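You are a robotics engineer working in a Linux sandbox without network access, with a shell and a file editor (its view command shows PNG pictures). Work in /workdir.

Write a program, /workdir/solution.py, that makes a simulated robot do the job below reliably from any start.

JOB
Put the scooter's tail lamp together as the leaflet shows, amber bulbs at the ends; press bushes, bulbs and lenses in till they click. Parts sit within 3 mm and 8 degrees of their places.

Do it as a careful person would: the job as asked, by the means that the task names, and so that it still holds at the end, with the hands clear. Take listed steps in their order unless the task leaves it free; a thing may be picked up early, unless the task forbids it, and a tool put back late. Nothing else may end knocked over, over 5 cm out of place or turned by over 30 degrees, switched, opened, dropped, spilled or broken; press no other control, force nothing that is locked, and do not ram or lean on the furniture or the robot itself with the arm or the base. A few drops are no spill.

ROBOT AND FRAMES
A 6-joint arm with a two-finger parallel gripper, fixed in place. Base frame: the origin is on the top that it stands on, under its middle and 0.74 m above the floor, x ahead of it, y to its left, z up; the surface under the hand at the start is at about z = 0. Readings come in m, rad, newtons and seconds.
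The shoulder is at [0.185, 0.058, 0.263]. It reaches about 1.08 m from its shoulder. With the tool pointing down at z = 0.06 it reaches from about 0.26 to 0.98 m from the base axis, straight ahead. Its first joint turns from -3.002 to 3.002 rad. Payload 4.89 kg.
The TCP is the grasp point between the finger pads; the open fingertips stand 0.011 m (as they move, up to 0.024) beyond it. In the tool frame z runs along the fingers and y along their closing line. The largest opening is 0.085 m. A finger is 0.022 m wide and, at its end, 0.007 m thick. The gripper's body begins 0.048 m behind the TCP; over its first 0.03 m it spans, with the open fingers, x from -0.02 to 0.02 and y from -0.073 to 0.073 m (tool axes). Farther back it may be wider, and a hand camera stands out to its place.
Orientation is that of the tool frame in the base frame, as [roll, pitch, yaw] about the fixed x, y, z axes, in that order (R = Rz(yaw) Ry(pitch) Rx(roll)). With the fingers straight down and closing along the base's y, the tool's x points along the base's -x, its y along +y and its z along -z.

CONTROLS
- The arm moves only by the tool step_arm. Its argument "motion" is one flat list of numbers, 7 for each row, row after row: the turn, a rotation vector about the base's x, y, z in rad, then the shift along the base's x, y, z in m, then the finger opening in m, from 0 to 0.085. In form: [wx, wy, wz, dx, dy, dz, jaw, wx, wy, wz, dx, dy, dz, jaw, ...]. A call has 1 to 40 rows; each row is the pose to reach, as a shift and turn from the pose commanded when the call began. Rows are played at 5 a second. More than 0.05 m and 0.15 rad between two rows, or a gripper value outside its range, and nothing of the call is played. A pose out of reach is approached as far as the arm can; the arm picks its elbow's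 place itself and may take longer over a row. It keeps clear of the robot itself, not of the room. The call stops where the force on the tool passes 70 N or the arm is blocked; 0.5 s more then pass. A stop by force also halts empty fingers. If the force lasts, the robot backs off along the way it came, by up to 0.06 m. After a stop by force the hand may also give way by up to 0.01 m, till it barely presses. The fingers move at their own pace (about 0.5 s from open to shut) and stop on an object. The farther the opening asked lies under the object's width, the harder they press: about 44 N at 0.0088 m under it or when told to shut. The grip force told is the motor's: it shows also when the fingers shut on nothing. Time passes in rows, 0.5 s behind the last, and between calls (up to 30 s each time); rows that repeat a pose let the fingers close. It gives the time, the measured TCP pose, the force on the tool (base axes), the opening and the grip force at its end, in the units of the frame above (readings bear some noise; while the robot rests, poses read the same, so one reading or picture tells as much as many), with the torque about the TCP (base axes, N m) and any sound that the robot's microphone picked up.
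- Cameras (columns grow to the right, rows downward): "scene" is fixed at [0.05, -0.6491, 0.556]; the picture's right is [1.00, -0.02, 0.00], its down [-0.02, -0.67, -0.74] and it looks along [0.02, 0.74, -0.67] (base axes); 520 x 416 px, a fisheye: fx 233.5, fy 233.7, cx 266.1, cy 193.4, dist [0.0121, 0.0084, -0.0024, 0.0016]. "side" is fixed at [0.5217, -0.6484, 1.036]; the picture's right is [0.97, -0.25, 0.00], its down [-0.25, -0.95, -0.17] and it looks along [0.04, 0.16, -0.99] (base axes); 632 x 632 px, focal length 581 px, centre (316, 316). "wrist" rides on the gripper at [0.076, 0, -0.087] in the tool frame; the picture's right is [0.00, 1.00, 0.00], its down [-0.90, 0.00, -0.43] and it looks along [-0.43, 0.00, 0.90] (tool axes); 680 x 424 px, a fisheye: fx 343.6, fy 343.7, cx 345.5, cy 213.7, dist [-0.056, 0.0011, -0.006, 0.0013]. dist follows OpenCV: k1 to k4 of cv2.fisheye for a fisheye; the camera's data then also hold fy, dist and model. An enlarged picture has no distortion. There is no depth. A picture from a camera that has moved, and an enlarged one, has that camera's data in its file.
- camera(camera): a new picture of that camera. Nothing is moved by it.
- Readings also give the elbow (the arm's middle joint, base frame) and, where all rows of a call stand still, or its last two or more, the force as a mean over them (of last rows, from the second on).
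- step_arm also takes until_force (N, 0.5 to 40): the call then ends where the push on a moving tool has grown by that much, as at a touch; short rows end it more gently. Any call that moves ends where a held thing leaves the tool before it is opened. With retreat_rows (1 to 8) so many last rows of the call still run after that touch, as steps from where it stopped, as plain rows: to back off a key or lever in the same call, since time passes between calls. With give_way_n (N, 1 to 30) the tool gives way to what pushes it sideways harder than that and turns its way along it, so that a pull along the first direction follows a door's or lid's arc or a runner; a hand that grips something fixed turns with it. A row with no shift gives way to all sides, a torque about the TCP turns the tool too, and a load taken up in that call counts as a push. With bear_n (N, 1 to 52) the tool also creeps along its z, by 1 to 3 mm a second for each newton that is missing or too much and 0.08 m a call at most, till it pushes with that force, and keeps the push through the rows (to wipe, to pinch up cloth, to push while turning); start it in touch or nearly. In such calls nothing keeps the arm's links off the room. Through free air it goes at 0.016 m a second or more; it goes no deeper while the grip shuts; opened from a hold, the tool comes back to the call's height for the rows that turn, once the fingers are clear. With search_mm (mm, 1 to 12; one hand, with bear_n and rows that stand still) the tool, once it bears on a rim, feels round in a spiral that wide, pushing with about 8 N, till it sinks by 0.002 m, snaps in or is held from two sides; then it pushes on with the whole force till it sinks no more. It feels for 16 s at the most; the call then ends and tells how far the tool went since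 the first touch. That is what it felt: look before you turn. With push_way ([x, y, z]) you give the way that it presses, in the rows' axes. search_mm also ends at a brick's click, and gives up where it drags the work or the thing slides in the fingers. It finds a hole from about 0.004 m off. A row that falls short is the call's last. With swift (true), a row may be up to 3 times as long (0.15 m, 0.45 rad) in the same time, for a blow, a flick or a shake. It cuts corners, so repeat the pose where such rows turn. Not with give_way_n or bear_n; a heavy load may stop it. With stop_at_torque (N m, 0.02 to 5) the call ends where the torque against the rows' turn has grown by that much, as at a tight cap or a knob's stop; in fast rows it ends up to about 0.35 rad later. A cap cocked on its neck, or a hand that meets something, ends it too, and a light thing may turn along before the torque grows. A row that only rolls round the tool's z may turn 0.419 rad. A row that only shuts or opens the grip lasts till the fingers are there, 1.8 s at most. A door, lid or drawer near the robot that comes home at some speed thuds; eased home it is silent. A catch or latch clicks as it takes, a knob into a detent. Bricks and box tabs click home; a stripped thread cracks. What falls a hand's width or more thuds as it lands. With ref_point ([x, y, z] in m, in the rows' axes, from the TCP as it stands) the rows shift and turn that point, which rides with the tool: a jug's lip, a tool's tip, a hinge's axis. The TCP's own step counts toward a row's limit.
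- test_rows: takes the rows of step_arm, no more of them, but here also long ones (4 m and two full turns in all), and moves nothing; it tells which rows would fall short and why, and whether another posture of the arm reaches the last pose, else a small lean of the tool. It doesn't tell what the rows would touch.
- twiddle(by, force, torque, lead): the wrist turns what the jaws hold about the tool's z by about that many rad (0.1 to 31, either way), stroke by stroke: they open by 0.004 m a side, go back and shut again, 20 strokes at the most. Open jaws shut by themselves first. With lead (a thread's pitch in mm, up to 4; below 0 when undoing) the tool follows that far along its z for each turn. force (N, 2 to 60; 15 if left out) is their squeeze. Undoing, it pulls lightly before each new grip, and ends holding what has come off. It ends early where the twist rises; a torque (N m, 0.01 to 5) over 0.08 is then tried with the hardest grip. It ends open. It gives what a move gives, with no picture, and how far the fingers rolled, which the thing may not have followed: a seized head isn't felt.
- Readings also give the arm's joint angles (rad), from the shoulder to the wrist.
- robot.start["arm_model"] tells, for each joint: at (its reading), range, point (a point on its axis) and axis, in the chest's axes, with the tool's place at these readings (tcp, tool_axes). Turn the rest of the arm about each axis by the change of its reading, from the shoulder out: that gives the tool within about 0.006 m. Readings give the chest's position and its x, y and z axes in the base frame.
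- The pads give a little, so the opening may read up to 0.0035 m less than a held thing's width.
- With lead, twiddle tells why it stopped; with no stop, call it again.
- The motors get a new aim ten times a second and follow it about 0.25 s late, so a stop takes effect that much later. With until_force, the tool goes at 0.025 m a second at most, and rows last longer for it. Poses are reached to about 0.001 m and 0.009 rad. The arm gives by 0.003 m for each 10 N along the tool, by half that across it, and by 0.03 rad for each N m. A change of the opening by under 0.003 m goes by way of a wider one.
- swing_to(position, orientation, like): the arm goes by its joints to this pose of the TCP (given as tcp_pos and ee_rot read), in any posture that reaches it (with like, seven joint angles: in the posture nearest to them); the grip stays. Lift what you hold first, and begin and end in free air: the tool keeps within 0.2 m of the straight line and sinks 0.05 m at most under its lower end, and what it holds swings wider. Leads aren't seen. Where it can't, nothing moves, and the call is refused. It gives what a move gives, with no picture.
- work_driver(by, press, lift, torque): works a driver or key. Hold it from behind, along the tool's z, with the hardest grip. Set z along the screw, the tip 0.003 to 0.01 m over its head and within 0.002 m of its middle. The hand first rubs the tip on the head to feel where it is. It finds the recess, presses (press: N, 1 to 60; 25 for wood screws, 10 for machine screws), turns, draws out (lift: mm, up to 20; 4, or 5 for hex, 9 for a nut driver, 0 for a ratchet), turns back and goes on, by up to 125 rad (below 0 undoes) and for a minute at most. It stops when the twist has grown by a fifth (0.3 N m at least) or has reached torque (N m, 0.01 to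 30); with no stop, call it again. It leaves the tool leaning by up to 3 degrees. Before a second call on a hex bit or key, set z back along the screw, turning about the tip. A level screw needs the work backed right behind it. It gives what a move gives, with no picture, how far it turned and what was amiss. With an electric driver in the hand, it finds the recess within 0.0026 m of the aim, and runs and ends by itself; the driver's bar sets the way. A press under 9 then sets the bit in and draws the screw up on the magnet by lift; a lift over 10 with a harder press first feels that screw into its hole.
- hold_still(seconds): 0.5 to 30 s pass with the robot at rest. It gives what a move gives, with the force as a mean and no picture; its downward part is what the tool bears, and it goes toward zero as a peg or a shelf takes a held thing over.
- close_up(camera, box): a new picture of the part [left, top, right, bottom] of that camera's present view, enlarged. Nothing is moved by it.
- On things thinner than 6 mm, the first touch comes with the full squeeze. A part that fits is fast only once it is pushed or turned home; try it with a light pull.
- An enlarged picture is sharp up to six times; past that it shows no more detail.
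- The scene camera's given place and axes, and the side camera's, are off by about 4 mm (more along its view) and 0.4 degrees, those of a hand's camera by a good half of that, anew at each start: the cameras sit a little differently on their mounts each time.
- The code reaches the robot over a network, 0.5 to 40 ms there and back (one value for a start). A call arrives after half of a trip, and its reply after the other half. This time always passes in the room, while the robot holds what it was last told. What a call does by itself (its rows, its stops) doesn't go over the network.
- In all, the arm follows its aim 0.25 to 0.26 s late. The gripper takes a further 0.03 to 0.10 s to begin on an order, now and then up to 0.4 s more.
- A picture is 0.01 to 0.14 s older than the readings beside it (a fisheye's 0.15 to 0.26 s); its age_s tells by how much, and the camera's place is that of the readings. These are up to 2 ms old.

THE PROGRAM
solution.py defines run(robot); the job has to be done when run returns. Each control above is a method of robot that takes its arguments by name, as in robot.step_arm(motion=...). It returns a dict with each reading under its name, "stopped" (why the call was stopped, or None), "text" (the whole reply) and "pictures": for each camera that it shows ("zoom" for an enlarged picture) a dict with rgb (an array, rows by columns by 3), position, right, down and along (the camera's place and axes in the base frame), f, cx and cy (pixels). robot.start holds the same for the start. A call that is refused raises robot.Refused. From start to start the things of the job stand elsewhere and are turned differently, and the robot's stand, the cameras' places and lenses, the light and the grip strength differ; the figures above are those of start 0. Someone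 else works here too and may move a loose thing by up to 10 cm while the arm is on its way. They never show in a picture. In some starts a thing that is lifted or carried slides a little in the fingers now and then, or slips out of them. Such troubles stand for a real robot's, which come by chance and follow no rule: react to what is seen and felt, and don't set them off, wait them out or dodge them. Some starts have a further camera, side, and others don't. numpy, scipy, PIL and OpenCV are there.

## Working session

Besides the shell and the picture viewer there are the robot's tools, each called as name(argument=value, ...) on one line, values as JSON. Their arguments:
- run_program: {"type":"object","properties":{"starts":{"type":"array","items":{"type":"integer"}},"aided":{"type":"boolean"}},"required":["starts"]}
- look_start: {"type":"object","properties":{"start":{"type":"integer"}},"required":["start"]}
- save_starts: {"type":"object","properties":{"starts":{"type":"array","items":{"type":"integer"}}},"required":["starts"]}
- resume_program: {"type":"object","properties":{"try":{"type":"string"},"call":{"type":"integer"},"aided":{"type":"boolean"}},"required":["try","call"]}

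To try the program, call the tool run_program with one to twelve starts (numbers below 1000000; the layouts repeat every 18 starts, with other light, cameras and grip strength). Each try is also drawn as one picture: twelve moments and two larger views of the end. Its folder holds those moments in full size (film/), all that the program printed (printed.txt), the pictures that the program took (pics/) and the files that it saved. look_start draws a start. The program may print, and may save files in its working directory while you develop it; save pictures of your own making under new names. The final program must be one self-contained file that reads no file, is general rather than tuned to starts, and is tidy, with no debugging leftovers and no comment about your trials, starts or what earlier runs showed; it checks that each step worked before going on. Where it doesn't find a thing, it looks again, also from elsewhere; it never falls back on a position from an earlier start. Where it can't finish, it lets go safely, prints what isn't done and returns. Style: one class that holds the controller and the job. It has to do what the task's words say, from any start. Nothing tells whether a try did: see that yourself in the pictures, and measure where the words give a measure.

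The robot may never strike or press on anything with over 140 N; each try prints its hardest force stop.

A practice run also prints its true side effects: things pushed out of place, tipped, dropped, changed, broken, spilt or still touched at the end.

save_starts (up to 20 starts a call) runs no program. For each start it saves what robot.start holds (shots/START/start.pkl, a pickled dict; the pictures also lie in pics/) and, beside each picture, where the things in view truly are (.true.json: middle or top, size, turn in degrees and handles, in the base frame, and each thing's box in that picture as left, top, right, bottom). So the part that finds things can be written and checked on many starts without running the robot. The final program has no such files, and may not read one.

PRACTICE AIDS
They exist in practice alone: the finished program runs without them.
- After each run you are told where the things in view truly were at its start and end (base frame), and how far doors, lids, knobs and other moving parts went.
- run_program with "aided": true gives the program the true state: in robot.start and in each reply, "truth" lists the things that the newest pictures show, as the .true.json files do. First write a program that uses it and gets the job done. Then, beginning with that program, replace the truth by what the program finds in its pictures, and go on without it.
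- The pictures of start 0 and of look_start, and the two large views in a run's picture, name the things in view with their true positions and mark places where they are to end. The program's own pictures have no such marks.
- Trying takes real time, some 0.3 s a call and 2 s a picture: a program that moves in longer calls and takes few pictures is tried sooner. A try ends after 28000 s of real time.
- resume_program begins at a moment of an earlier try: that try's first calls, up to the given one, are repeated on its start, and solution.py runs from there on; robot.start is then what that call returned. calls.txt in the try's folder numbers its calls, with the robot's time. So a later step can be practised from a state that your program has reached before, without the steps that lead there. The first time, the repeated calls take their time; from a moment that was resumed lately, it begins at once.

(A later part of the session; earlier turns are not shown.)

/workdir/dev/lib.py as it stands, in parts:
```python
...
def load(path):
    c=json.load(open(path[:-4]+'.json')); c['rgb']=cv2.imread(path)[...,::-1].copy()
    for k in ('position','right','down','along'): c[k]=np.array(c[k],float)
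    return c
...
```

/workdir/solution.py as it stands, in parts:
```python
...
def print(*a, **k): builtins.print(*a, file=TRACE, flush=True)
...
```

```bash
cd /workdir; cat runs/015_start3/trace.txt | cut -c1-200
```

```text
LAMP [ 0.6491 -0.298  -0.    ] -44.91 [ 1.2  1.2  0.8 -2.2 -0.6  2.7] 0.49 6
FOUND [] 15
== blue bush -0.062 92.2
   examined [26, 27] [  42.1 -141.8    9. ] z [ 0. -0.  1.] [0.98 0.98]  err [-0.  -0.2 -0. ] tilt 0
  grasp [ 0.042 -0.142  0.034  1.047  0.     0.   ] 0.03 0.0071
   pregrasp [28] [  42.3 -141.2    9. ] z [ 0. -0.  1.] [0.99] moved [0.2 0.6 0. ] err [ 0.2  0.4 -0. ] tilt 0
  grip [-0.6  0.1 -0.3] 0.0179 37.5 held [-0.3 -0.6 24.8]
   inhand 29 | 0.85 [-0.4  0.1  0. ] [ 0. -0. -0.] | 0.93 [-1.   0.1  0.7] [ 0.  -3.4 -0. ] err [-0.1  0.3 -0. ] tilt 0
     [118 s] snap stopped in row 8: it sank and bears again, or is held from t 0.0179
  search 2 from [ 0.  -0.5 11.3] to [0.1 0.6 0.1] ['snap'] [0.3, 0.4, -0.4] 0.0179 stopped in row 8: it sank and 
   confirm [30] [-61.8  47.5  25.2] z [-0.  0.  1.] [0.95] moved [0.2 0.5 1.2] err [-0.3  0.2  1.2] tilt 0
== blue bush 0.062 122.8
   examined [31, 32] [188.   58.8   9. ] z [ 0. -0.  1.] [0.94 0.79]  err [-0.1 -0.2 -0. ] tilt 0
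  grasp [0.188 0.059 0.034 1.571 0.    0.   ] 0.03 0.0097
   pregrasp [33] [188.   58.8   9. ] z [ 0. -0.  1.] [0.] moved [0. 0. 0.] err [-19.8  62.1  -0. ] tilt 0
blue bush: it is no longer where it was; trying again
   examined NONE [34, 35]
   examined [37, 38] [208.3  -2.7   9. ] z [-0. -0.  1.] [0.94 0.8 ]  err [ 0.5  0.6 -0. ] tilt 0
  grasp [ 0.208 -0.003  0.034  0.524  0.     0.   ] 0.03 0.0077
   pregrasp [39] [208.7  -2.9   9. ] z [-0. -0.  1.] [0.82] moved [ 0.4 -0.3  0. ] err [ 0.9  0.4 -0. ] tilt 0
  grip [-0.1 -1.  -0. ] 0.0177 37.7 held [-0.5  0.8 25.1]
   inhand 40 | 0.82 [-0.  -0.1 -0. ] [-0. -0.  0.] | 0.89 [ 0.2 -0.2 -0.5] [-0.  -3.8 -0. ] err [-0.   0.1 -0.2] tilt 0
     [160 s] snap stopped in row 8: it sank and bears again, or is held from t 0.0177
  search 2 from [ 0.2 -0.4 10.9] to [ 0.3 -0.5  0.2] ['snap'] [0.1, -0.5, 0.2] 0.0177 stopped in row 8: it sank and 
   confirm [41] [62.  46.9 25.4] z [ 0. -0.  1.] [0.94] moved [ 0.  -0.1  1.4] err [-0.2  0.5  1.3] tilt 0
== square reflector -0.081 164.3
   examined [42, 43] [-214.2    8.4   12.1] z [-0.   -0.01  1.  ] [0.97 0.97]  err [-0.6 -0.3  0.1] tilt 0
  grasp [-0.214  0.008  0.041  4.481  0.     0.   ] 0.06 0.0109
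   pregrasp [44] [-214.2    8.1   12.1] z [-0.   -0.01  1.  ] [0.99] moved [-0.  -0.2 -0. ] err [-0.6 -0.6  0.1] tilt 0
  grip [-0.6  0.2 -0.9] 0.0472 24.7 held [ 0.1  0.6 27.8]
   inhand 45 | 0.76 [-0.1  0.1 -0. ] [ 0. -0.  0.] | 0.87 [ 0.2  0.1 -0.5] [ 0.1 -0.6 -0.1] err [ 0.3 -0.5 -0.5] tilt 0
  search 2 from [-0.3  0.1 17.1] to [ 0.  -0.4  2. ] [] [1.9, 0.8, 1.2] 0.0472 stopped in row 8: it sank and 
   confirm [46] [-81.   -0.6  31.8] z [ 0. -0.  1.] [1.] moved [-0.  -0.6 -0.2] err [-0.3 -0.6 -0.2] tilt 0
== square reflector 0.081 194.6
   examined [47, 48] [-282.7 -160.1   12. ] z [ 0. -0.  1.] [0.99 0.99]  err [-0.2  0.1  0. ] tilt 0
  grasp [-0.283 -0.16   0.041  5.93   0.     0.   ] 0.06 0.0061
   pregrasp [49] [-282.3 -160.1   12. ] z [ 0. -0.  1.] [0.93] moved [0.4 0.1 0. ] err [0.2 0.1 0. ] tilt 0
  grip [ 0.  -0.3  0.1] 0.0472 21.6 held [ 0.2  0.5 28.8]
   inhand 50 | 0.90 [-0.3  0.  -0. ] [ 0. -0.  0.] | 0.94 [-0.2  0.  -0.4] [ 0.  -0.3 -0. ] err [-0.5 -0.1 -0.3] tilt 1
  search 2 from [-0.4 -0.3 17.7] to [ 0.1 -0.6  0.7] [] [-0.2, 0.2, 0.3] 0.0472 stopped in row 8: it sank and 
   confirm [51] [81.1 -0.6 32.7] z [ 0. -0.  1.] [1.] moved [ 0.1 -0.6  0.7] err [ 0.5 -0.3  0.7] tilt 0
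== long reflector 0 222.7
   examined [52, 53] [-209.9  -83.8   12.1] z [ 0. -0.  1.] [0.97 0.98]  err [0.3 0.2 0.1] tilt 0
  grasp [-0.21  -0.084  0.041  4.735  0.     0.   ] 0.06 0.0191
   pregrasp [54] [-210.3  -84.3   12.1] z [ 0. -0.  1.] [0.96] moved [-0.4 -0.5 -0. ] err [-0.1 -0.4  0.1] tilt 0
  grip [ 0.2 -0.2  0.3] 0.0467 21.7 held [ 0.  -0.2 29. ]
   inhand 55 | 0.89 [ 0.  -0.1 -0. ] [-0. -0.  0.] | 0.94 [ 0.4 -0.2 -0.7] [-0.   0.3 -0. ] err [-0.2  0.4  0.1] tilt 0
  search 2 from [-0.2 -0.2 18. ] to [-0.5 -0.6  0.7] [] [1.3, -0.5, 0.3] 0.0467 stopped in row 8: it sank and 
   confirm [56] [-0.5 -0.4 32.2] z [ 0. -0.  1.] [1.] moved [-0.5 -0.4  0.2] err [-0.5 -0.3  0.1] tilt 0
== amber bulb -0.081 256.9
   examined [57, 58] [-134.5  -78.9   16.5] z [ 0. -0.  1.] [0.98 0.83]  err [-0.6 -0.5 -0.5] tilt 0
  grasp [-0.134 -0.079  0.042  6.021  0.     0.   ] 0.03 0.018
   pregrasp [59] [-134.   -79.2   16.5] z [ 0. -0.  1.] [0.82] moved [ 0.5 -0.3  0. ] err [-0.1 -0.8 -0.5] tilt 0
  grip [-0.6  0.5 -0.2] 0.017 21.8 held [-0.6 -0.3 25.7]
   inhand 60 | 0.71 [-0.6  0.1 -0. ] [ 0. -0.  0.] | 0.77 [-1.4  0.1  0.1] [ 0.  -3.8  0. ] err [-0.3 -0.7 -0.3] tilt 0
     [278 s] snap stopped in row 8: it sank and bears again, or is held from t 0.0166
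  search 2 from [-0.1 -0.3 14.1] to [ 0.8 -0.1  0.1] ['snap'] [1.0, -0.3, 0.3] 0.0166 stopped in row 8: it sank and 
   confirm [61] [-81.2  -0.1  39.5] z [-0. -0.  1.] [0.88] moved [-0.2 -0.1 -0.5] err [-0.5 -0.1 -0.5] tilt 0
== amber bulb 0.081 282.7
   examined [62, 63] [  58.7 -197.1   16.5] z [-0.  0.  1.] [0.97 0.68]  err [-0.4 -0.3 -0.5] tilt 0
  grasp [ 0.059 -0.197  0.042  6.021  0.     0.   ] 0.03 0.0132
   pregrasp [64] [  58.7 -197.1   16.5] z [-0.  0.  1.] [0.84] moved [ 0.1 -0.1  0. ] err [-0.3 -0.3 -0.5] tilt 0
  grip [-0.3  0.1  0.2] 0.0167 23.0 held [-0.5  0.1 26.1]
   inhand 65 | 0.62 [-1.2 -0.1 -0. ] [-0.  0.  0.] | 0.70 [-1.7 -0.3 -0.4] [-0. -4. -0.] err [-1.1  0.1 -0.7] tilt 0
     [303 s] snap stopped in row 8: it sank and bears again, or is held from t 0.0167
  search 2 from [-0.4  0.4 13.1] to [0.9 0.  0.1] ['snap'] [-0.3, -1.3, 0.2] 0.0167 stopped in row 8: it sank and 
   confirm [66] [81.1 -0.3 39.4] z [0. 0. 1.] [0.84] moved [ 0.1 -0.3 -0.6] err [-0.1 -0.7 -0.7] tilt 0
== clear bulb -0.02 307.6
   examined [67, 68] [ 120.8 -165.5   16.5] z [0. 0. 1.] [0.97 0.97]  err [ 0.2 -0.4 -0.5] tilt 0
  grasp [ 0.121 -0.165  0.042  6.021  0.     0.   ] 0.03 0.018
   pregrasp [69] [ 120.9 -165.4   16.5] z [0. 0. 1.] [0.97] moved [0.1 0.1 0. ] err [ 0.4 -0.3 -0.5] tilt 0
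  grip [-0.  -1.   0.3] 0.0174 22.0 held [ 0.3  0.9 26.2]
   inhand 70 | 0.84 [-0.2 -0.1 -0. ] [-0. -0.  0.] | 0.87 [-0.2 -0.1 -0.6] [-0.  -2.3 -0. ] err [ 0.1 -0.3 -0.2] tilt 0
     [331 s] snap stopped in row 8: it sank and bears again, or is held from t 0.0174
  search 2 from [ 0.4 -0.1 13.9] to [ 0.9  0.1 -0.2] ['snap'] [0.1, -0.3, 0.8] 0.0174 stopped in row 8: it sank and 
   confirm [71] [-19.6  -0.3  39.5] z [0. 0. 1.] [0.99] moved [ 0.4 -0.3 -0.5] err [ 0.3 -0.2 -0.5] tilt 0
== clear bulb 0.02 335.4
   examined [72, 73] [ -88.7 -175.1   16.5] z [0. 0. 1.] [0.97 0.97]  err [ 0.1 -0.5 -0.5] tilt 0
  grasp [-0.089 -0.175  0.042  6.021  0.     0.   ] 0.03 0.018
   pregrasp [74] [ -88.7 -175.2   16.5] z [0. 0. 1.] [0.93] moved [-0.1 -0.  -0. ] err [-0.  -0.5 -0.5] tilt 0
  grip [ 0.1  0.3 -0.1] 0.0166 20.9 held [ 0.1 -0.5 25.8]
   inhand 75 | 0.64 [-0.1 -0.2 -0. ] [-0.  0.  0.] | 0.84 [-0.  -0.4 -0.5] [-0.1 -1.1  0. ] err [ 0.2  0.3 -0.1] tilt 0
     [361 s] snap stopped in row 8: it sank and bears again, or is held from t 0.0166
  search 2 from [ 0.7 -0.6 14. ] to [ 0.5 -0.2  0.7] ['snap'] [0.1, 0.3, -0.1] 0.0166 stopped in row 8: it sank and 
   confirm [76] [20.4 -0.1 39.5] z [0. 0. 1.] [0.99] moved [ 0.4 -0.1 -0.5] err [ 0.7  0.  -0.5] tilt 0
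== square seal -0.081 365.2
   examined [77, 78] [-166.8  127.5   10.8] z [ 0. -0.  1.] [0.97 0.98]  err [-0.   0.1 -0.3] tilt 0
  grasp [-0.167  0.127  0.026  5.842  0.     0.   ] 0.072 0.0063
   pregrasp [79] [-166.9  127.7   10.8] z [0. 0. 1.] [0.98] moved [-0.1  0.2 -0. ] err [-0.2  0.3 -0.3] tilt 0
  grip [-0.5  0.3  0.4] 0.0591 17.7 held [-0.6 -0.1 15.3]
   inhand 80 | 0.69 [ 0.9 -0.1  0. ] [-0.  0.  0.] | 0.70 [ 1.1  0.  -0.9] [-0.1 -0.9  0.2] err [-0.2  0.2 -0.3] tilt 1
  search 2 from [-0.1  0.4  8.4] to [-0.8 -0.5  2.7] [] [-0.1, 0.9, 0.7] 0.0591 stopped in row 8: it sank and 
   confirm [81] [-80.8   0.1  36.1] z [ 0. -0.  1.] [0.99] moved [0.2 0.1 0.6] err [-0.1  0.1  0.1] tilt 0
== square seal 0.081 397.8
   examined [82, 83] [-299.3    3.2   10.5] z [-0. -0.  1.] [0.99 0.98]  err [ 0.6  0.  -0.5] tilt 0
  grasp [-0.299  0.003  0.025  5.729  0.     0.   ] 0.072 0.006
   pregrasp [84] [-299.4    3.2   10.5] z [ 0. -0.  1.] [0.98] moved [-0.1 -0.   0. ] err [ 0.4 -0.  -0.5] tilt 0
  grip [-0.7 -0.3 -0.6] 0.0592 17.0 held [-0.4  0.7 14.2]
   inhand 85 | 0.79 [ 0.1 -0.  -0. ] [ 0.  0. -0.] | 0.80 [ 1.6 -0.  -0.8] [ 0.1 -1.3 -0.2] err [ 0.2  0.  -0.4] tilt 1
  search 2 from [-0.  -0.8  9.6] to [1.2 0.3 3.5] [] [-2.0, 0.4, 0.7] 0.0592 stopped in row 8: it sank and 
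   confirm [86] [81.5  0.  36. ] z [0. 0. 1.] [1.] moved [0.5 0.  0.5] err [ 0.3 -0.4 -0. ] tilt 0
== long seal 0 428.1
   examined [87, 88] [ 20.3 117.9  10.6] z [0.01 0.   1.  ] [0.98 0.96]  err [-0.3 -0.  -0.4] tilt 0
  grasp [0.02  0.118 0.025 0.037 0.    0.   ] 0.072 0.0061
   pregrasp [89] [ 20.4 117.5  10.6] z [0.01 0.   1.  ] [0.98] moved [ 0.1 -0.4  0. ] err [-0.2 -0.4 -0.4] tilt 0
  grip [-0.5  0.6 -0.9] 0.0593 17.9 held [-0.5 -0.7 13.9]
   inhand 90 | 0.79 [0.4 0.1 0. ] [-0.  0.  0.] | 0.92 [0.3 0.2 0.8] [-0.1  0.7  0.2] err [ 0.9 -0.   1.4] tilt 2
  search 2 from [-0.1  0.5  9.1] to [ 0.2 -0.8  3.6] [] [0.2, 0.2, 1.1] 0.0593 stopped in row 8: it sank and 
   confirm [91] [ 0.3 -0.4 36.2] z [0. 0. 1.] [0.98] moved [ 0.3 -0.4  0.7] err [ 0.4 -0.2  0.2] tilt 0
== amber lens -0.081 456.6
   examined [92, 93] [165.5 -56.4  13.7] z [ 0.01 -0.    1.  ] [0.79 0.73]  err [-0.6 -0.1 -0.3] tilt 0
  grasp [ 0.165 -0.056  0.03   6.145  0.     0.   ] 0.07100000000000001 0.0102
   pregrasp [94] [166.3 -56.6  13.7] z [ 0.01 -0.    1.  ] [0.95] moved [ 0.8 -0.3 -0. ] err [ 0.3 -0.4 -0.3] tilt 0
  grip [ 0.3  0.6 -0.3] 0.058 37.1 held [ 0.2 -0.7 15.8]
   inhand 95 | 0.82 [-1.4 -0.1  0. ] [ 0.  0. -0.] | 0.89 [-1.4 -0.1 -0.1] [0.  1.9 0. ] err [-0.8 -0.   0.2] tilt 0
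     [480 s] snap stopped in row 7: it sank and bears again, or is held from t 0.058
  search 2 from [0.1 0.6 5.9] to [0.8 0.  0.4] ['snap'] [0.0, -0.4, 0.4] 0.058 stopped in row 7: it sank and 
   confirm [96] [-80.8  -0.1  50. ] z [-0. -0.  1.] [0.91] moved [ 0.2 -0.1 -0.5] err [-0.2 -0.1 -1. ] tilt 0
== amber lens 0.081 485.1
   examined [97, 98] [ 146.6 -309.9   14. ] z [ 0.01 -0.01  1.  ] [0.82 0.64]  err [ 0.1  0.2 -0. ] tilt 0
  grasp [ 0.144 -0.304  0.028  5.056  0.5    0.   ] 0.07100000000000001 0.0059
   pregrasp [99] [ 146.5 -310.    14. ] z [ 0.01 -0.01  1.  ] [0.93] moved [-0.2 -0.1 -0. ] err [-0.1  0.1 -0. ] tilt 0
  grip [ 1. -0.  0.] 0.0578 37.4 held [ 1.6 -1.  15.6]
   inhand 100 | 0.81 [-0.3 -0.1 -0. ] [ 0.  0. -0.] | 0.82 [-0.3 -0.2  0. ] [ 0.1  0.2 -0.1] err [-0.1 -0.2  0.2] tilt 0
  set down at [ 0.118 -0.173  0.028  5.236  0.515  0.   ]
  touched [-0.3  0.7  4.4] [0.4, -0.6, 1.5]
   examined [101, 102] [ 121.3 -177.8   13.9] z [0.   0.01 1.  ] [0.93 0.96]  err [-0.7  0.  -0.2] tilt 0
  grasp [ 0.121 -0.178  0.03   5.247  0.     0.   ] 0.07100000000000001 0.0104
   pregrasp [103] [ 121.3 -178.    13.9] z [0.   0.01 1.  ] [0.92] moved [-0.  -0.2 -0. ] err [-0.7 -0.2 -0.2] tilt 0
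  grip [ 0.   0.5 -0.4] 0.0581 37.6 held [-0.5 -0.2 15.7]
   inhand 104 | 0.64 [-0.  -0.1  0. ] [ 0.  0. -0.] | 0.84 [-0.5 -0.3  0.5] [-0.1  1.5  0. ] err [-0.4 -0.4  0.6] tilt 1
     [539 s] snap stopped in row 8: it sank and bears again, or is held from t 0.0581
  search 2 from [-0.6  1.1  6.7] to [ 0.4 -0.5  0.1] ['snap'] [0.6, 0.6, 0.2] 0.0581 stopped in row 8: it sank and 
   confirm [105] [80.8 -0.2 51.1] z [ 0. -0.  1.] [0.87] moved [-0.2 -0.2  0.6] err [-0.4 -0.6  0.1] tilt 0
== red lens 0 543.9
   examined [106, 107] [277.   12.7  14.1] z [0.01 0.01 1.  ] [0.77 0.81]  err [-0.9 -0.1  0.1] tilt 0
  grasp [0.275 0.012 0.03  0.482 0.2   0.   ] 0.07100000000000001 0.0086
   pregrasp [108] [276.9  12.7  14.1] z [0.01 0.01 1.  ] [0.73] moved [-0.1 -0.1 -0. ] err [-0.9 -0.2  0.1] tilt 0
  grip [-0.1  0.7  0.1] 0.0581 36.8 held [ 0.8 -0.7 16.1]
   inhand 109 | 0.79 [-0.5 -0.   0. ] [ 0.  0. -0.] | 0.93 [-0.6 -0.1  1.3] [0.  1.5 0. ] err [ 0.1 -0.1  0.8] tilt 0
  set down at [ 0.198 -0.179  0.029 -0.     0.215  0.   ]
  touched [ 0.3 -0.3  1.5] [-0.2, -0.3, 0.1]
   examined [110, 111] [ 201.  -179.7   14. ] z [0.   0.01 1.  ] [0.68 0.45]  err [-0.1 -0.4 -0. ] tilt 0
  grasp [ 0.201 -0.18   0.03   0.003  0.     0.   ] 0.07100000000000001 0.0105
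   pregrasp [112] [ 200.7 -179.2   14. ] z [0.   0.01 1.  ] [0.91] moved [-0.4  0.5 -0. ] err [-0.5  0.1 -0. ] tilt 0
  grip [ 0.2 -0.6  0.4] 0.0581 37.4 held [ 0.1  0.7 16.4]
   inhand 113 | 0.87 [0.7 0.1 0. ] [0. 0. 0.] | 0.92 [ 0.5 -0.   0.9] [0.  0.8 0.1] err [ 0.  -0.1  0.2] tilt 1
     [602 s] snap stopped in row 7: it sank and bears again, or is held from t 0.0581
  search 2 from [0.6 0.1 6.4] to [-0.5 -0.   0.5] ['snap'] [-2.4, -1.2, -0.2] 0.0581 stopped in row 7: it sank and 
   confirm [114] [-0.2 -0.1 50.8] z [ 0. -0.  1.] [0.88] moved [-0.2 -0.1  0.3] err [-0.2  0.  -0.3] tilt 0
CPU 45 s, 328 moves, 115 pictures
```

```bash
cd /workdir; for s in 18 19; do echo "### $s"; grep -E 'LAMP|FOUND|again|NONE|set down|touched|CPU|pop|Error|inhand|search' runs/015_start$s/trace.txt | cut -c1-150 | grep -v '^     \[' ; done | head -90; ls runs/015_start18 runs/015_start18/film | head -30
```

```text
### 18
LAMP [ 0.6137 -0.3335  0.0006] -45.16 [ 1.8 -2.  -4.4  1.9  2.4  2.1] 0.5 6
FOUND [('amber bulb', 0.79), ('clear bulb', 0.52)] 16
   inhand 29 | 0.86 [ 0.1 -0.1 -0. ] [-0. -0.  0.] | 0.93 [ 0.  -0.1 -0.1] [-0.  -3.7 -0. ] err [-0.   0.3  0.7] tilt 0
  search 2 from [-0.3  0.7 11.3] to [ 0.4 -0.   0.3] ['snap'] [0.2, 0.3, -0.5] 0.018 stopped in row 8: it sank and 
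   inhand 34 | 0.79 [-0.2  0.1  0. ] [ 0. -0. -0.] | 0.89 [-0.9  0.3  0.8] [ 0. -4.  0.] err [0.4 0.7 0.5] tilt 0
  search 2 from [-0.4 -0.4 11.4] to [0.  0.5 0.1] ['snap'] [-0.3, -0.3, 0.1] 0.018 stopped in row 8: it sank and 
   inhand 39 | 0.84 [ 0.3  0.  -0. ] [-0. -0.  0.] | 0.88 [ 0.4  0.  -0.2] [-0.  -0.4  0.1] err [0.1 0.3 0.9] tilt 0
  search 2 from [-0.4 -0.1 17.1] to [-0.1  0.5 -0.3] [] [0.7, -0.4, 0.5] 0.047 stopped in row 8: it sank and 
   inhand 44 | 0.93 [-0.2  0.1 -0. ] [ 0. -0. -0.] | 0.95 [-0.1  0.1 -0.2] [ 0. -0.  0.] err [-0.   0.   0.4] tilt 0
  search 2 from [ 0.3  0.4 17.1] to [ 1.2  1.5 -0.6] [] [0.9, -0.7, 0.3] 0.0474 stopped in row 8: the held thi
   inhand 49 | 0.87 [-0.1 -0.  -0. ] [-0. -0.  0.] | 0.93 [ 0.3  0.  -0.7] [-0.   0.2  0.2] err [ 0.2 -0.1  0.1] tilt 0
  search 2 from [ 0.1 -0.3 16.5] to [-0.4 -0.5  0.6] [] [0.9, 0.4, 1.4] 0.0469 stopped in row 8: it sank and 
   inhand 54 | 0.73 [-1.  0. -0.] [0. 0. 0.] | 0.76 [-0.6  0.  -1. ] [ 0.  -1.7  0. ] err [ 0.3 -0.1 -0.3] tilt 1
  search 2 from [-0.  -0.3 13.3] to [ 1.2 -0.5 -0.8] ['snap'] [-0.3, -0.1, 0.6] 0.0173 stopped in row 8: it sank and 
   inhand 59 | 0.73 [-0.5 -0.  -0. ] [-0. -0.  0.] | 0.77 [-1.  -0.1 -0.4] [-0.  -4.4 -0. ] err [-0.1  0.2  0.4] tilt 0
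  search 2 from [ 0.2 -0.5 13.3] to [-0.  -0.1  0.3] ['snap'] [0.6, -0.8, 0.6] 0.0169 stopped in row 8: it sank and 
   inhand 64 | 0.88 [0.2 0.  0. ] [ 0. -0. -0.] | 0.90 [ 0.2  0.  -0.4] [ 0.  -1.9  0. ] err [-0.   0.3  0.6] tilt 0
  search 2 from [-0.7  0.  12.7] to [0.4 0.1 0. ] ['snap'] [-0.8, -0.1, 0.2] 0.0169 stopped in row 8: it sank and 
   inhand 69 | 0.84 [0.5 0.  0. ] [ 0. -0. -0.] | 0.86 [0.5 0.  0.1] [ 0.   0.2 -0. ] err [ 0.4 -0.5  0.3] tilt 1
  search 2 from [-0.4  0.  13.3] to [-0.1 -0.2  0.3] ['snap'] [0.9, -0.6, 0.5] 0.017 stopped in row 8: it sank and 
   inhand 74 | 0.75 [0.1 0.  0. ] [-0.  0.  0.] | 0.76 [ 1.5  0.  -0.5] [-0.  -1.3  0.1] err [ 0.7 -0.  -0.2] tilt 0
  search 2 from [0.3 0.2 9.7] to [1.3 0.8 0.8] [] [-1.1, 0.6, 0.6] 0.0598 stopped in row 8: the held thi
   inhand 79 | 0.73 [-0.4 -0.  -0. ] [ 0. -0. -0.] | 0.74 [ 1.3 -0.1 -1.2] [ 0.1 -1.1 -0.1] err [-0.3 -0.2 -0.2] tilt 2
  search 2 from [-0.1 -0.2  9.3] to [1.  0.3 1.8] [] [-0.2, 0.4, 0.0] 0.0592 stopped in row 8: it sank and 
   inhand 84 | 0.83 [-0.2 -0.2 -0. ] [ 0.  0. -0.] | 0.87 [-0.  -0.3 -0.2] [ 0.1  0.3 -0. ] err [0.3 0.1 0.1] tilt 2
  search 2 from [-0.2  0.3  9.5] to [-0.6  1.1  1.9] [] [0.4, -0.2, 0.3] 0.0604 stopped in row 8: the held thi
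   inhand 89 | 0.50 [-0.2  0.  -0. ] [-0. -0.  0.] | 0.54 [-0.5  0.   0.2] [-0.1  0.1  0.2] err [-0.3 -0.6  1. ] tilt 5
  search 2 from [ 0.2 -0.   6. ] to [-0.4  0.2 -1.3] ['snap'] [0.1, 1.3, -0.2] 0.0582 stopped in row 8: it sank and 
   inhand 94 | 0.67 [0.1 0.  0. ] [-0.  0.  0.] | 0.90 [ 0.2 -0.   0.2] [-0.   2.1  0.1] err [-0.  -0.2  0.8] tilt 0
  set down at [-0.041 -0.198  0.029  5.762  0.237 -0.001]
  touched [-0.1  0.7  1.1] [0.1, -0.1, 0.1]
   inhand 98 | 0.90 [0.3 0.1 0. ] [-0.  0. -0.] | 0.90 [0.1 0.1 0.2] [-0.   0.1 -0. ] err [0.4 0.  0.7] tilt 0
  search 2 from [-0.1 -0.2  6. ] to [-0.   0.2  0.1] ['snap'] [0.6, -1.1, -0.1] 0.058 stopped in row 7: it sank and 
   examined NONE [100, 101]
   inhand 106 | 0.78 [-0.  -0.1 -0. ] [ 0.  0. -0.] | 0.80 [-0.  -0.2  0.2] [ 0.   0.1 -0.2] err [-0.9  0.1  1.4] tilt 0
  search 2 from [ 0.4 -0.   5.8] to [-0.2 -0.1  0.5] ['snap'] [-0.2, -1.2, 0.0] 0.0579 stopped in row 7: it sank and 
CPU 42 s, 285 moves, 108 pictures
### 19
LAMP [ 0.6491 -0.3687 -0.0005] -45.0 [ 0.1 -2.   0.9 -1.1 -3.1  1.7] 0.49 6
FOUND [] 15
   inhand 29 | 0.75 [-0.3  0.1  0. ] [ 0. -0. -0.] | 0.92 [-1.4  0.2  1.4] [ 0.  -5.2 -0. ] err [-0.3  0.2 -0.9] tilt 1
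  set down at [0.101 0.118 0.036 1.571 0.112 0.   ]
  touched [-0.  -0.5 -1.1] [-0.4, -0.2, 0.6]
   inhand 33 | 0.85 [-0.4  0.1  0. ] [ 0. -0.  0.] | 0.94 [-1.3  0.2  0.9] [ 0.  -3.9  0. ] err [ 0.3 -0.4 -0.6] tilt 0
  search 2 from [ 0.1  0.2 11.6] to [0.3 0.1 0. ] ['snap'] [0.0, -0.3, -0.8] 0.0176 stopped in row 8: it sank and 
   inhand 38 | 0.79 [-0.1  0.2  0. ] [ 0. -0. -0.] | 0.93 [-1.   0.3  1.1] [ 0.  -2.6 -0. ] err [-0.3 -0.1 -0.7] tilt 2
  search 2 from [ 0.5  0.  10.8] to [ 0.2 -0.3  0.5] ['snap'] [0.0, -0.4, -0.3] 0.018 stopped in row 8: it sank and 
   inhand 43 | 0.85 [-0.1  0.  -0. ] [-0. -0.  0.] | 0.90 [ 0.   0.  -0.1] [-0.  -0.8  0.1] err [ 0.  -0.   0.1] tilt 0
  search 2 from [-0.3 -0.2 16.9] to [-0.1 -0.3  1.4] [] [-0.1, 1.4, 1.0] 0.0467 stopped in row 8: it sank and 
   inhand 48 | 0.88 [ 0.3 -0.1 -0. ] [ 0. -0. -0.] | 0.93 [ 0.1 -0.1  0.1] [ 0.1 -0.6 -0.1] err [ 0.1  0.  -0.6] tilt 1
  search 2 from [-0.   0.2 16.9] to [-0.5 -0.6  2.9] [] [1.2, 0.3, 0.5] 0.0472 stopped in row 8: it sank and 
  search 2 from [-0.5 -0.6  2.9] to [0.3 0.1 2.7] [] [-0.6, -0.6, 0.4] 0.0472 stopped in row 8: it sank and 
   inhand 49 | 0.89 [ 0.2 -0.  -0. ] [ 0. -0. -0.] | 0.93 [-0.   0.   0.1] [ 0.1 -0.5 -0.1] err [-0.1  0.2 -0.5] tilt 0
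  search 4 from [ 0.1  0.5 16.4] to [0.5 0.7 2.8] [] [0.1, -1.0, 0.4] 0.0472 stopped in row 8: it sank and 
  search 4 from [0.5 0.7 2.8] to [-0.2 -0.4  2.7] [] [0.5, 0.3, 1.0] 0.0472 stopped in row 8: it sank and 
   inhand 50 | 0.89 [ 0.4 -0.1 -0. ] [ 0. -0. -0.] | 0.92 [-0.1 -0.1  0.5] [ 0.1 -0.8 -0.1] err [ 0.  -0.4 -0.6] tilt 0
  search 6 from [ 0.  -0.3 16.5] to [-1.2 -0.6  3.1] [] [1.1, 0.7, -0.5] 0.0472 stopped in row 8: it sank and 
  search 6 from [-1.2 -0.6  3.1] to [-1.4  0.6  3. ] [] [0.8, -1.0, 0.9] 0.0472 stopped in row 8: it sank and 
square reflector: it would not go in; trying again
   inhand 51 | 0.92 [-0.3 -0.  -0. ] [ 0. -0. -0.] | 0.93 [-0.3 -0.   0. ] [ 0.1 -0.2 -0.1] err [-0.5  0.4 -0.6] tilt 2
  set down at [ 0.082 -0.179  0.039 -0.     0.006  0.   ]
  touched [-0.8 -0.1  0.4] [0.1, -0.3, 0.5]
   inhand 55 | 0.95 [ 0.5  0.  -0. ] [-0. -0.  0.] | 0.96 [ 0.5  0.  -0.1] [-0.  -0.2  0.1] err [ 0.2  0.4 -0.4] tilt 0
  search 2 from [ 0.1  0.5 17.6] to [-0.6  0.4  1.4] [] [0.6, -1.0, -0.6] 0.0467 stopped in row 8: it sank and 
   inhand 60 | 0.88 [ 0.  -0.1 -0. ] [-0. -0.  0.] | 0.92 [ 0.3 -0.1 -0.5] [-0.   0.1  0. ] err [-0.8  0.2 -0.7] tilt 0
  search 2 from [ 0.2 -0.4 17.2] to [-1.  -0.3  1.5] [] [1.0, -0.4, 1.0] 0.0469 stopped in row 8: it sank and 
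   inhand 65 | 0.73 [-1. -0. -0.] [0. 0. 0.] | 0.74 [-1.  -0.  -0.5] [ 0.  -2.3  0. ] err [-0.2 -0.2 -0.5] tilt 0
  search 2 from [ 0.4 -0.4 14.2] to [ 0.6 -0.1 -0.1] ['snap'] [0.4, 0.4, 0.6] 0.017 stopped in row 8: it sank and 
   inhand 70 | 0.77 [-0.6 -0.1 -0. ] [-0. -0. -0.] | 0.81 [-1.  -0.1 -0.5] [-0.  -4.5 -0. ] err [ 0.1 -0.2 -0.4] tilt 0
  search 2 from [-0.3 -0.  13. ] to [ 0.4 -0.   0.3] ['snap'] [0.1, -0.1, 0.8] 0.0172 stopped in row 8: it sank and 
   inhand 75 | 0.85 [-0.1 -0.1  0. ] [-0. -0. -0.] | 0.87 [-0.1 -0.1 -0.4] [-0.  -1.8 -0. ] err [-0.   0.5 -1.2] tilt 1
  search 2 from [-0.7 -0.4 13.9] to [ 0.4 -0.1 -0.2] ['snap'] [1.7, -1.0, -0.4] 0.0161 stopped in row 8: it sank and 
   inhand 80 | 0.88 [0.4 0.  0. ] [0. 0. 0.] | 0.86 [ 0.6  0.1 -0.1] [0.  0.2 0. ] err [ 0.1 -0.1 -1.1] tilt 0
  search 2 from [ 0.6  0.  13.2] to [-0.4 -0.1  0. ] ['snap'] [0.2, 1.3, 0.1] 0.0168 stopped in row 8: it sank and 
   inhand 85 | 0.53 [ 0.  -0.1 -0. ] [ 0. -0.  0.] | 0.53 [ 0.7 -0.2 -0.6] [ 0.1  0.1 -0. ] err [-0.  -0.4 -2. ] tilt 4
  search 2 from [-0.2  0.2  9.1] to [-0.7  0.8  3.5] [] [0.7, 0.4, 0.5] 0.0592 stopped in row 8: it sank and 
   inhand 90 | 0.50 [ 0.3 -0.1  0. ] [ 0. -0. -0.] | 0.44 [ 0.9 -0.2 -0.8] [ 0.1 -1.1 -0.2] err [-0.   0.2 -1.4] tilt 4
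  search 2 from [0.4 0.2 9.2] to [-0.8  1.7  3.3] [] [1.5, 0.4, -0.4] 0.0592 stopped in row 8: it sank and 
   inhand 95 | 0.73 [ 0.2 -0.   0. ] [-0.  0.  0.] | 0.83 [0.9 0.1 0.8] [-0.  -1.   0.2] err [-0.5 -0.4 -0.5] tilt 0
  search 2 from [-0.2  0.3  9.3] to [-0.  -0.5  3.3] [] [1.4, -0.2, -0.1] 0.0592 stopped in row 8: it sank and 
   inhand 100 | 0.71 [0.1 0.1 0. ] [-0.  0.  0.] | 0.88 [-0.1  0.   0.3] [-0.   2.5  0.1] err [-0.3 -0.6 -0.5] tilt 0
  search 2 from [-0.3 -0.2  6.6] to [ 0.1  0.3 -0.1] ['snap'] [2.3, -1.8, 0.4] 0.058 stopped in row 8: it sank and 
   inhand 105 | 0.75 [-0.2 -0.1  0. ] [ 0.  0. -0.] | 0.87 [-0.5 -0.1  0.2] [0.1 1.9 0.1] err [-0.7  0.2 -0.9] tilt 0
  search 2 from [-0.5  0.1  6.1] to [ 0.  -0.1 -0.1] ['snap'] [1.6, 0.1, 1.0] 0.0581 stopped in row 8: it sank and 
   inhand 110 | 0.85 [ 0.5 -0.   0. ] [-0.  0.  0.] | 0.88 [ 0.5 -0.1  0.2] [-0.   0.3  0.1] err [-0.7  0.3 -0.1] tilt 1
  search 2 from [-0.2 -0.3  6.2] to [-0.5 -0.   0.2] ['snap'] [-0.6, -0.4, 0.7] 0.058 stopped in row 7: it sank and 
CPU 44 s, 314 moves, 112 pictures
runs/015_start18:
calls.txt
film
film.png
log.pkl
pics
printed.txt
solution.py
trace.txt

runs/015_start18/film:
00_0s.png
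01_26s.png
02_51s.png
03_87s.png
04_112s.png
05_143s.png
06_182s.png
07_230s.png
08_287s.png
09_381s.png
10_472s.png
11_565s.png
```

View /workdir/start0/pics/000_scene.png

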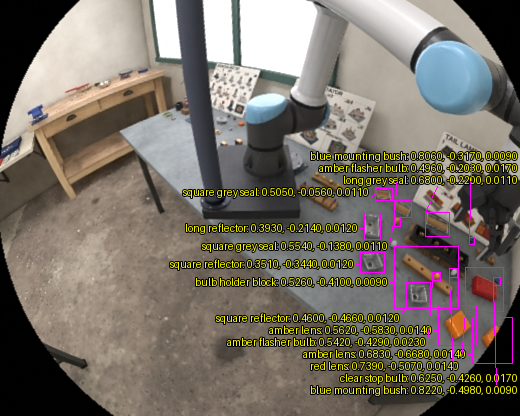

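```bash
cd /workdir; grep -rh -i -o -E ".{0,60}(pop|thud).{0,60}" runs/*/printed.txt runs/*/calls.txt runs/*/trace.txt 2>/dev/null | sort | uniq -c | sort -rn | head -20; head -5 runs/015_start18/calls.txt | cut -c1-250; cat dev/sheet.py; cat runs/015_start18/printed.txt | head
```

```text
      1 went since the first touch: [0.0004, 0.0, -0.0016] | heard: pop | stopped in row 8: it sank and bears again, or is held fro
      1 t since the first touch: [0.0001, 0.0002, -0.0004] | heard: pop | stops so far: 1, the hardest at 78 N | stopped in row 8: 
      1 4.5,-1.1,-6.1  | z14.6 F1.5,-1.3,-8.1  | z19.8 F0.7,0.4,0.0 pop | z20.4 F0.6,0.6,-0.3  | z21.6 F0.1,0.3,-0.1  | z22.6 F0.1,
      1 3, -0.02, 0.0] | opening: 0.0249 | grip_force: 0.0 | heard: pop
      1 .1,2.4,-0.4  | z23.6 F4.4,-0.5,-3.1  | z25.5 F2.1,-0.1,-0.0 pop | z26.4 F1.4,2.0,-0.4  | z27.7 F0.3,0.6,-0.2  | z28.6 F-0.1
      1 ,-0.6,-6.3  | z37.1 F0.5,-0.6,-8.9  | z42.0 F-0.1,-0.0,-0.4 pop | z42.8 F-0.0,-0.2,-0.5  | z44.2 F-0.1,-0.0,-0.2  | z45.0 F
      1 , 0.01, 0.01] | opening: 0.0579 | grip_force: 37.0 | heard: pop
      1 , -0.02, 0.01] | opening: 0.0659 | grip_force: 0.0 | heard: pop | stops so far: 1, the hardest at 78 N
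      1 , -0.01, 0.01] | opening: 0.0245 | grip_force: 0.0 | heard: pop
      1  0.01, -0.01] | opening: 0.0578 | grip_force: 37.6 | heard: pop
      1  -0.03, 0.01] | opening: 0.0581 | grip_force: 37.2 | heard: pop
1 1.2 s step_arm
2 3.3 s step_arm
3 3.3 s camera
4 5.4 s step_arm
5 5.4 s camera
import sys,glob; sys.path.insert(0,'dev')
from lib import *
run,a,b=sys.argv[1],int(sys.argv[2]),int(sys.argv[3]); n=int(sys.argv[4]) if len(sys.argv)>4 else 6; S=int(sys.argv[5]) if len(sys.argv)>5 else 300
F=sorted(f for f in glob.glob(f'runs/{run}*/pics/*.png') if '/000_' not in f)
F=sorted(F,key=lambda f:int(f.split('/')[-1].split('_')[0]))
I=[]
for i,f in list(enumerate(F))[a:b]:
    im=cv2.imread(f)[...,::-1]; k=S/max(im.shape[:2]); im=cv2.resize(im,None,fx=k,fy=k,interpolation=cv2.INTER_AREA)
    cv2.putText(im,'%d:%s'%(i,f.split('/')[-1][:3]),(3,14),0,.5,(0,255,0),1); I.append(im)
save('tmp/a.png',grid(I,n)); print(len(F))
```

```bash
cd /workdir; ls runs | tr '\n' ' '; python3 - <<'E'
import pickle,numpy as np
L=pickle.load(open('runs/015_start18/log.pkl','rb'))
print(L['log'][10].keys(), L['log'][10]['truth'][0])
print([ (i,l['tag']) for i,l in enumerate(L['log'][:14])])
E
ls runs/015_start18/pics | head -20 | tr '\n' ' '
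```

```text
002_start1 003_start0 004_start3 005_start3 006_start3 007_start3 008_start3 009_start3 010_start3 011_start3 012_start3 013_start23 013_start45 014_start18 014_start20 014_start22 014_start24 015_start18 015_start19 015_start3 dict_keys(['tag', 'picture', 'truth', 'tcp', 'rot', 'jaw', 'held']) {'name': 'square reflector', 'centre': [0.46, -0.466, 0.012], 'size': [0.047, 0.047, 0.024], 'yaw': -14.0, 'tilt': 0, 'foot_top_z': [0.0, 0.024]}
[(0, 'wrist'), (1, 'wrist'), (2, 'wrist'), (3, 'wrist'), (4, 'wrist'), (5, 'zoom'), (6, 'zoom'), (7, 'zoom'), (8, 'zoom'), (9, 'zoom'), (10, 'zoom'), (11, 'zoom'), (12, 'zoom'), (13, 'zoom')]
000_scene.json 000_scene.png 000_side.json 000_side.png 000_wrist.json 000_wrist.png 003_wrist.json 003_wrist.png 006_wrist.json 006_wrist.png 008_wrist.json 008_wrist.png 011_wrist.json 011_wrist.png 013_zoom.json 013_zoom.png 016_zoom.json 016_zoom.png 018_zoom.json 018_zoom.png 
```

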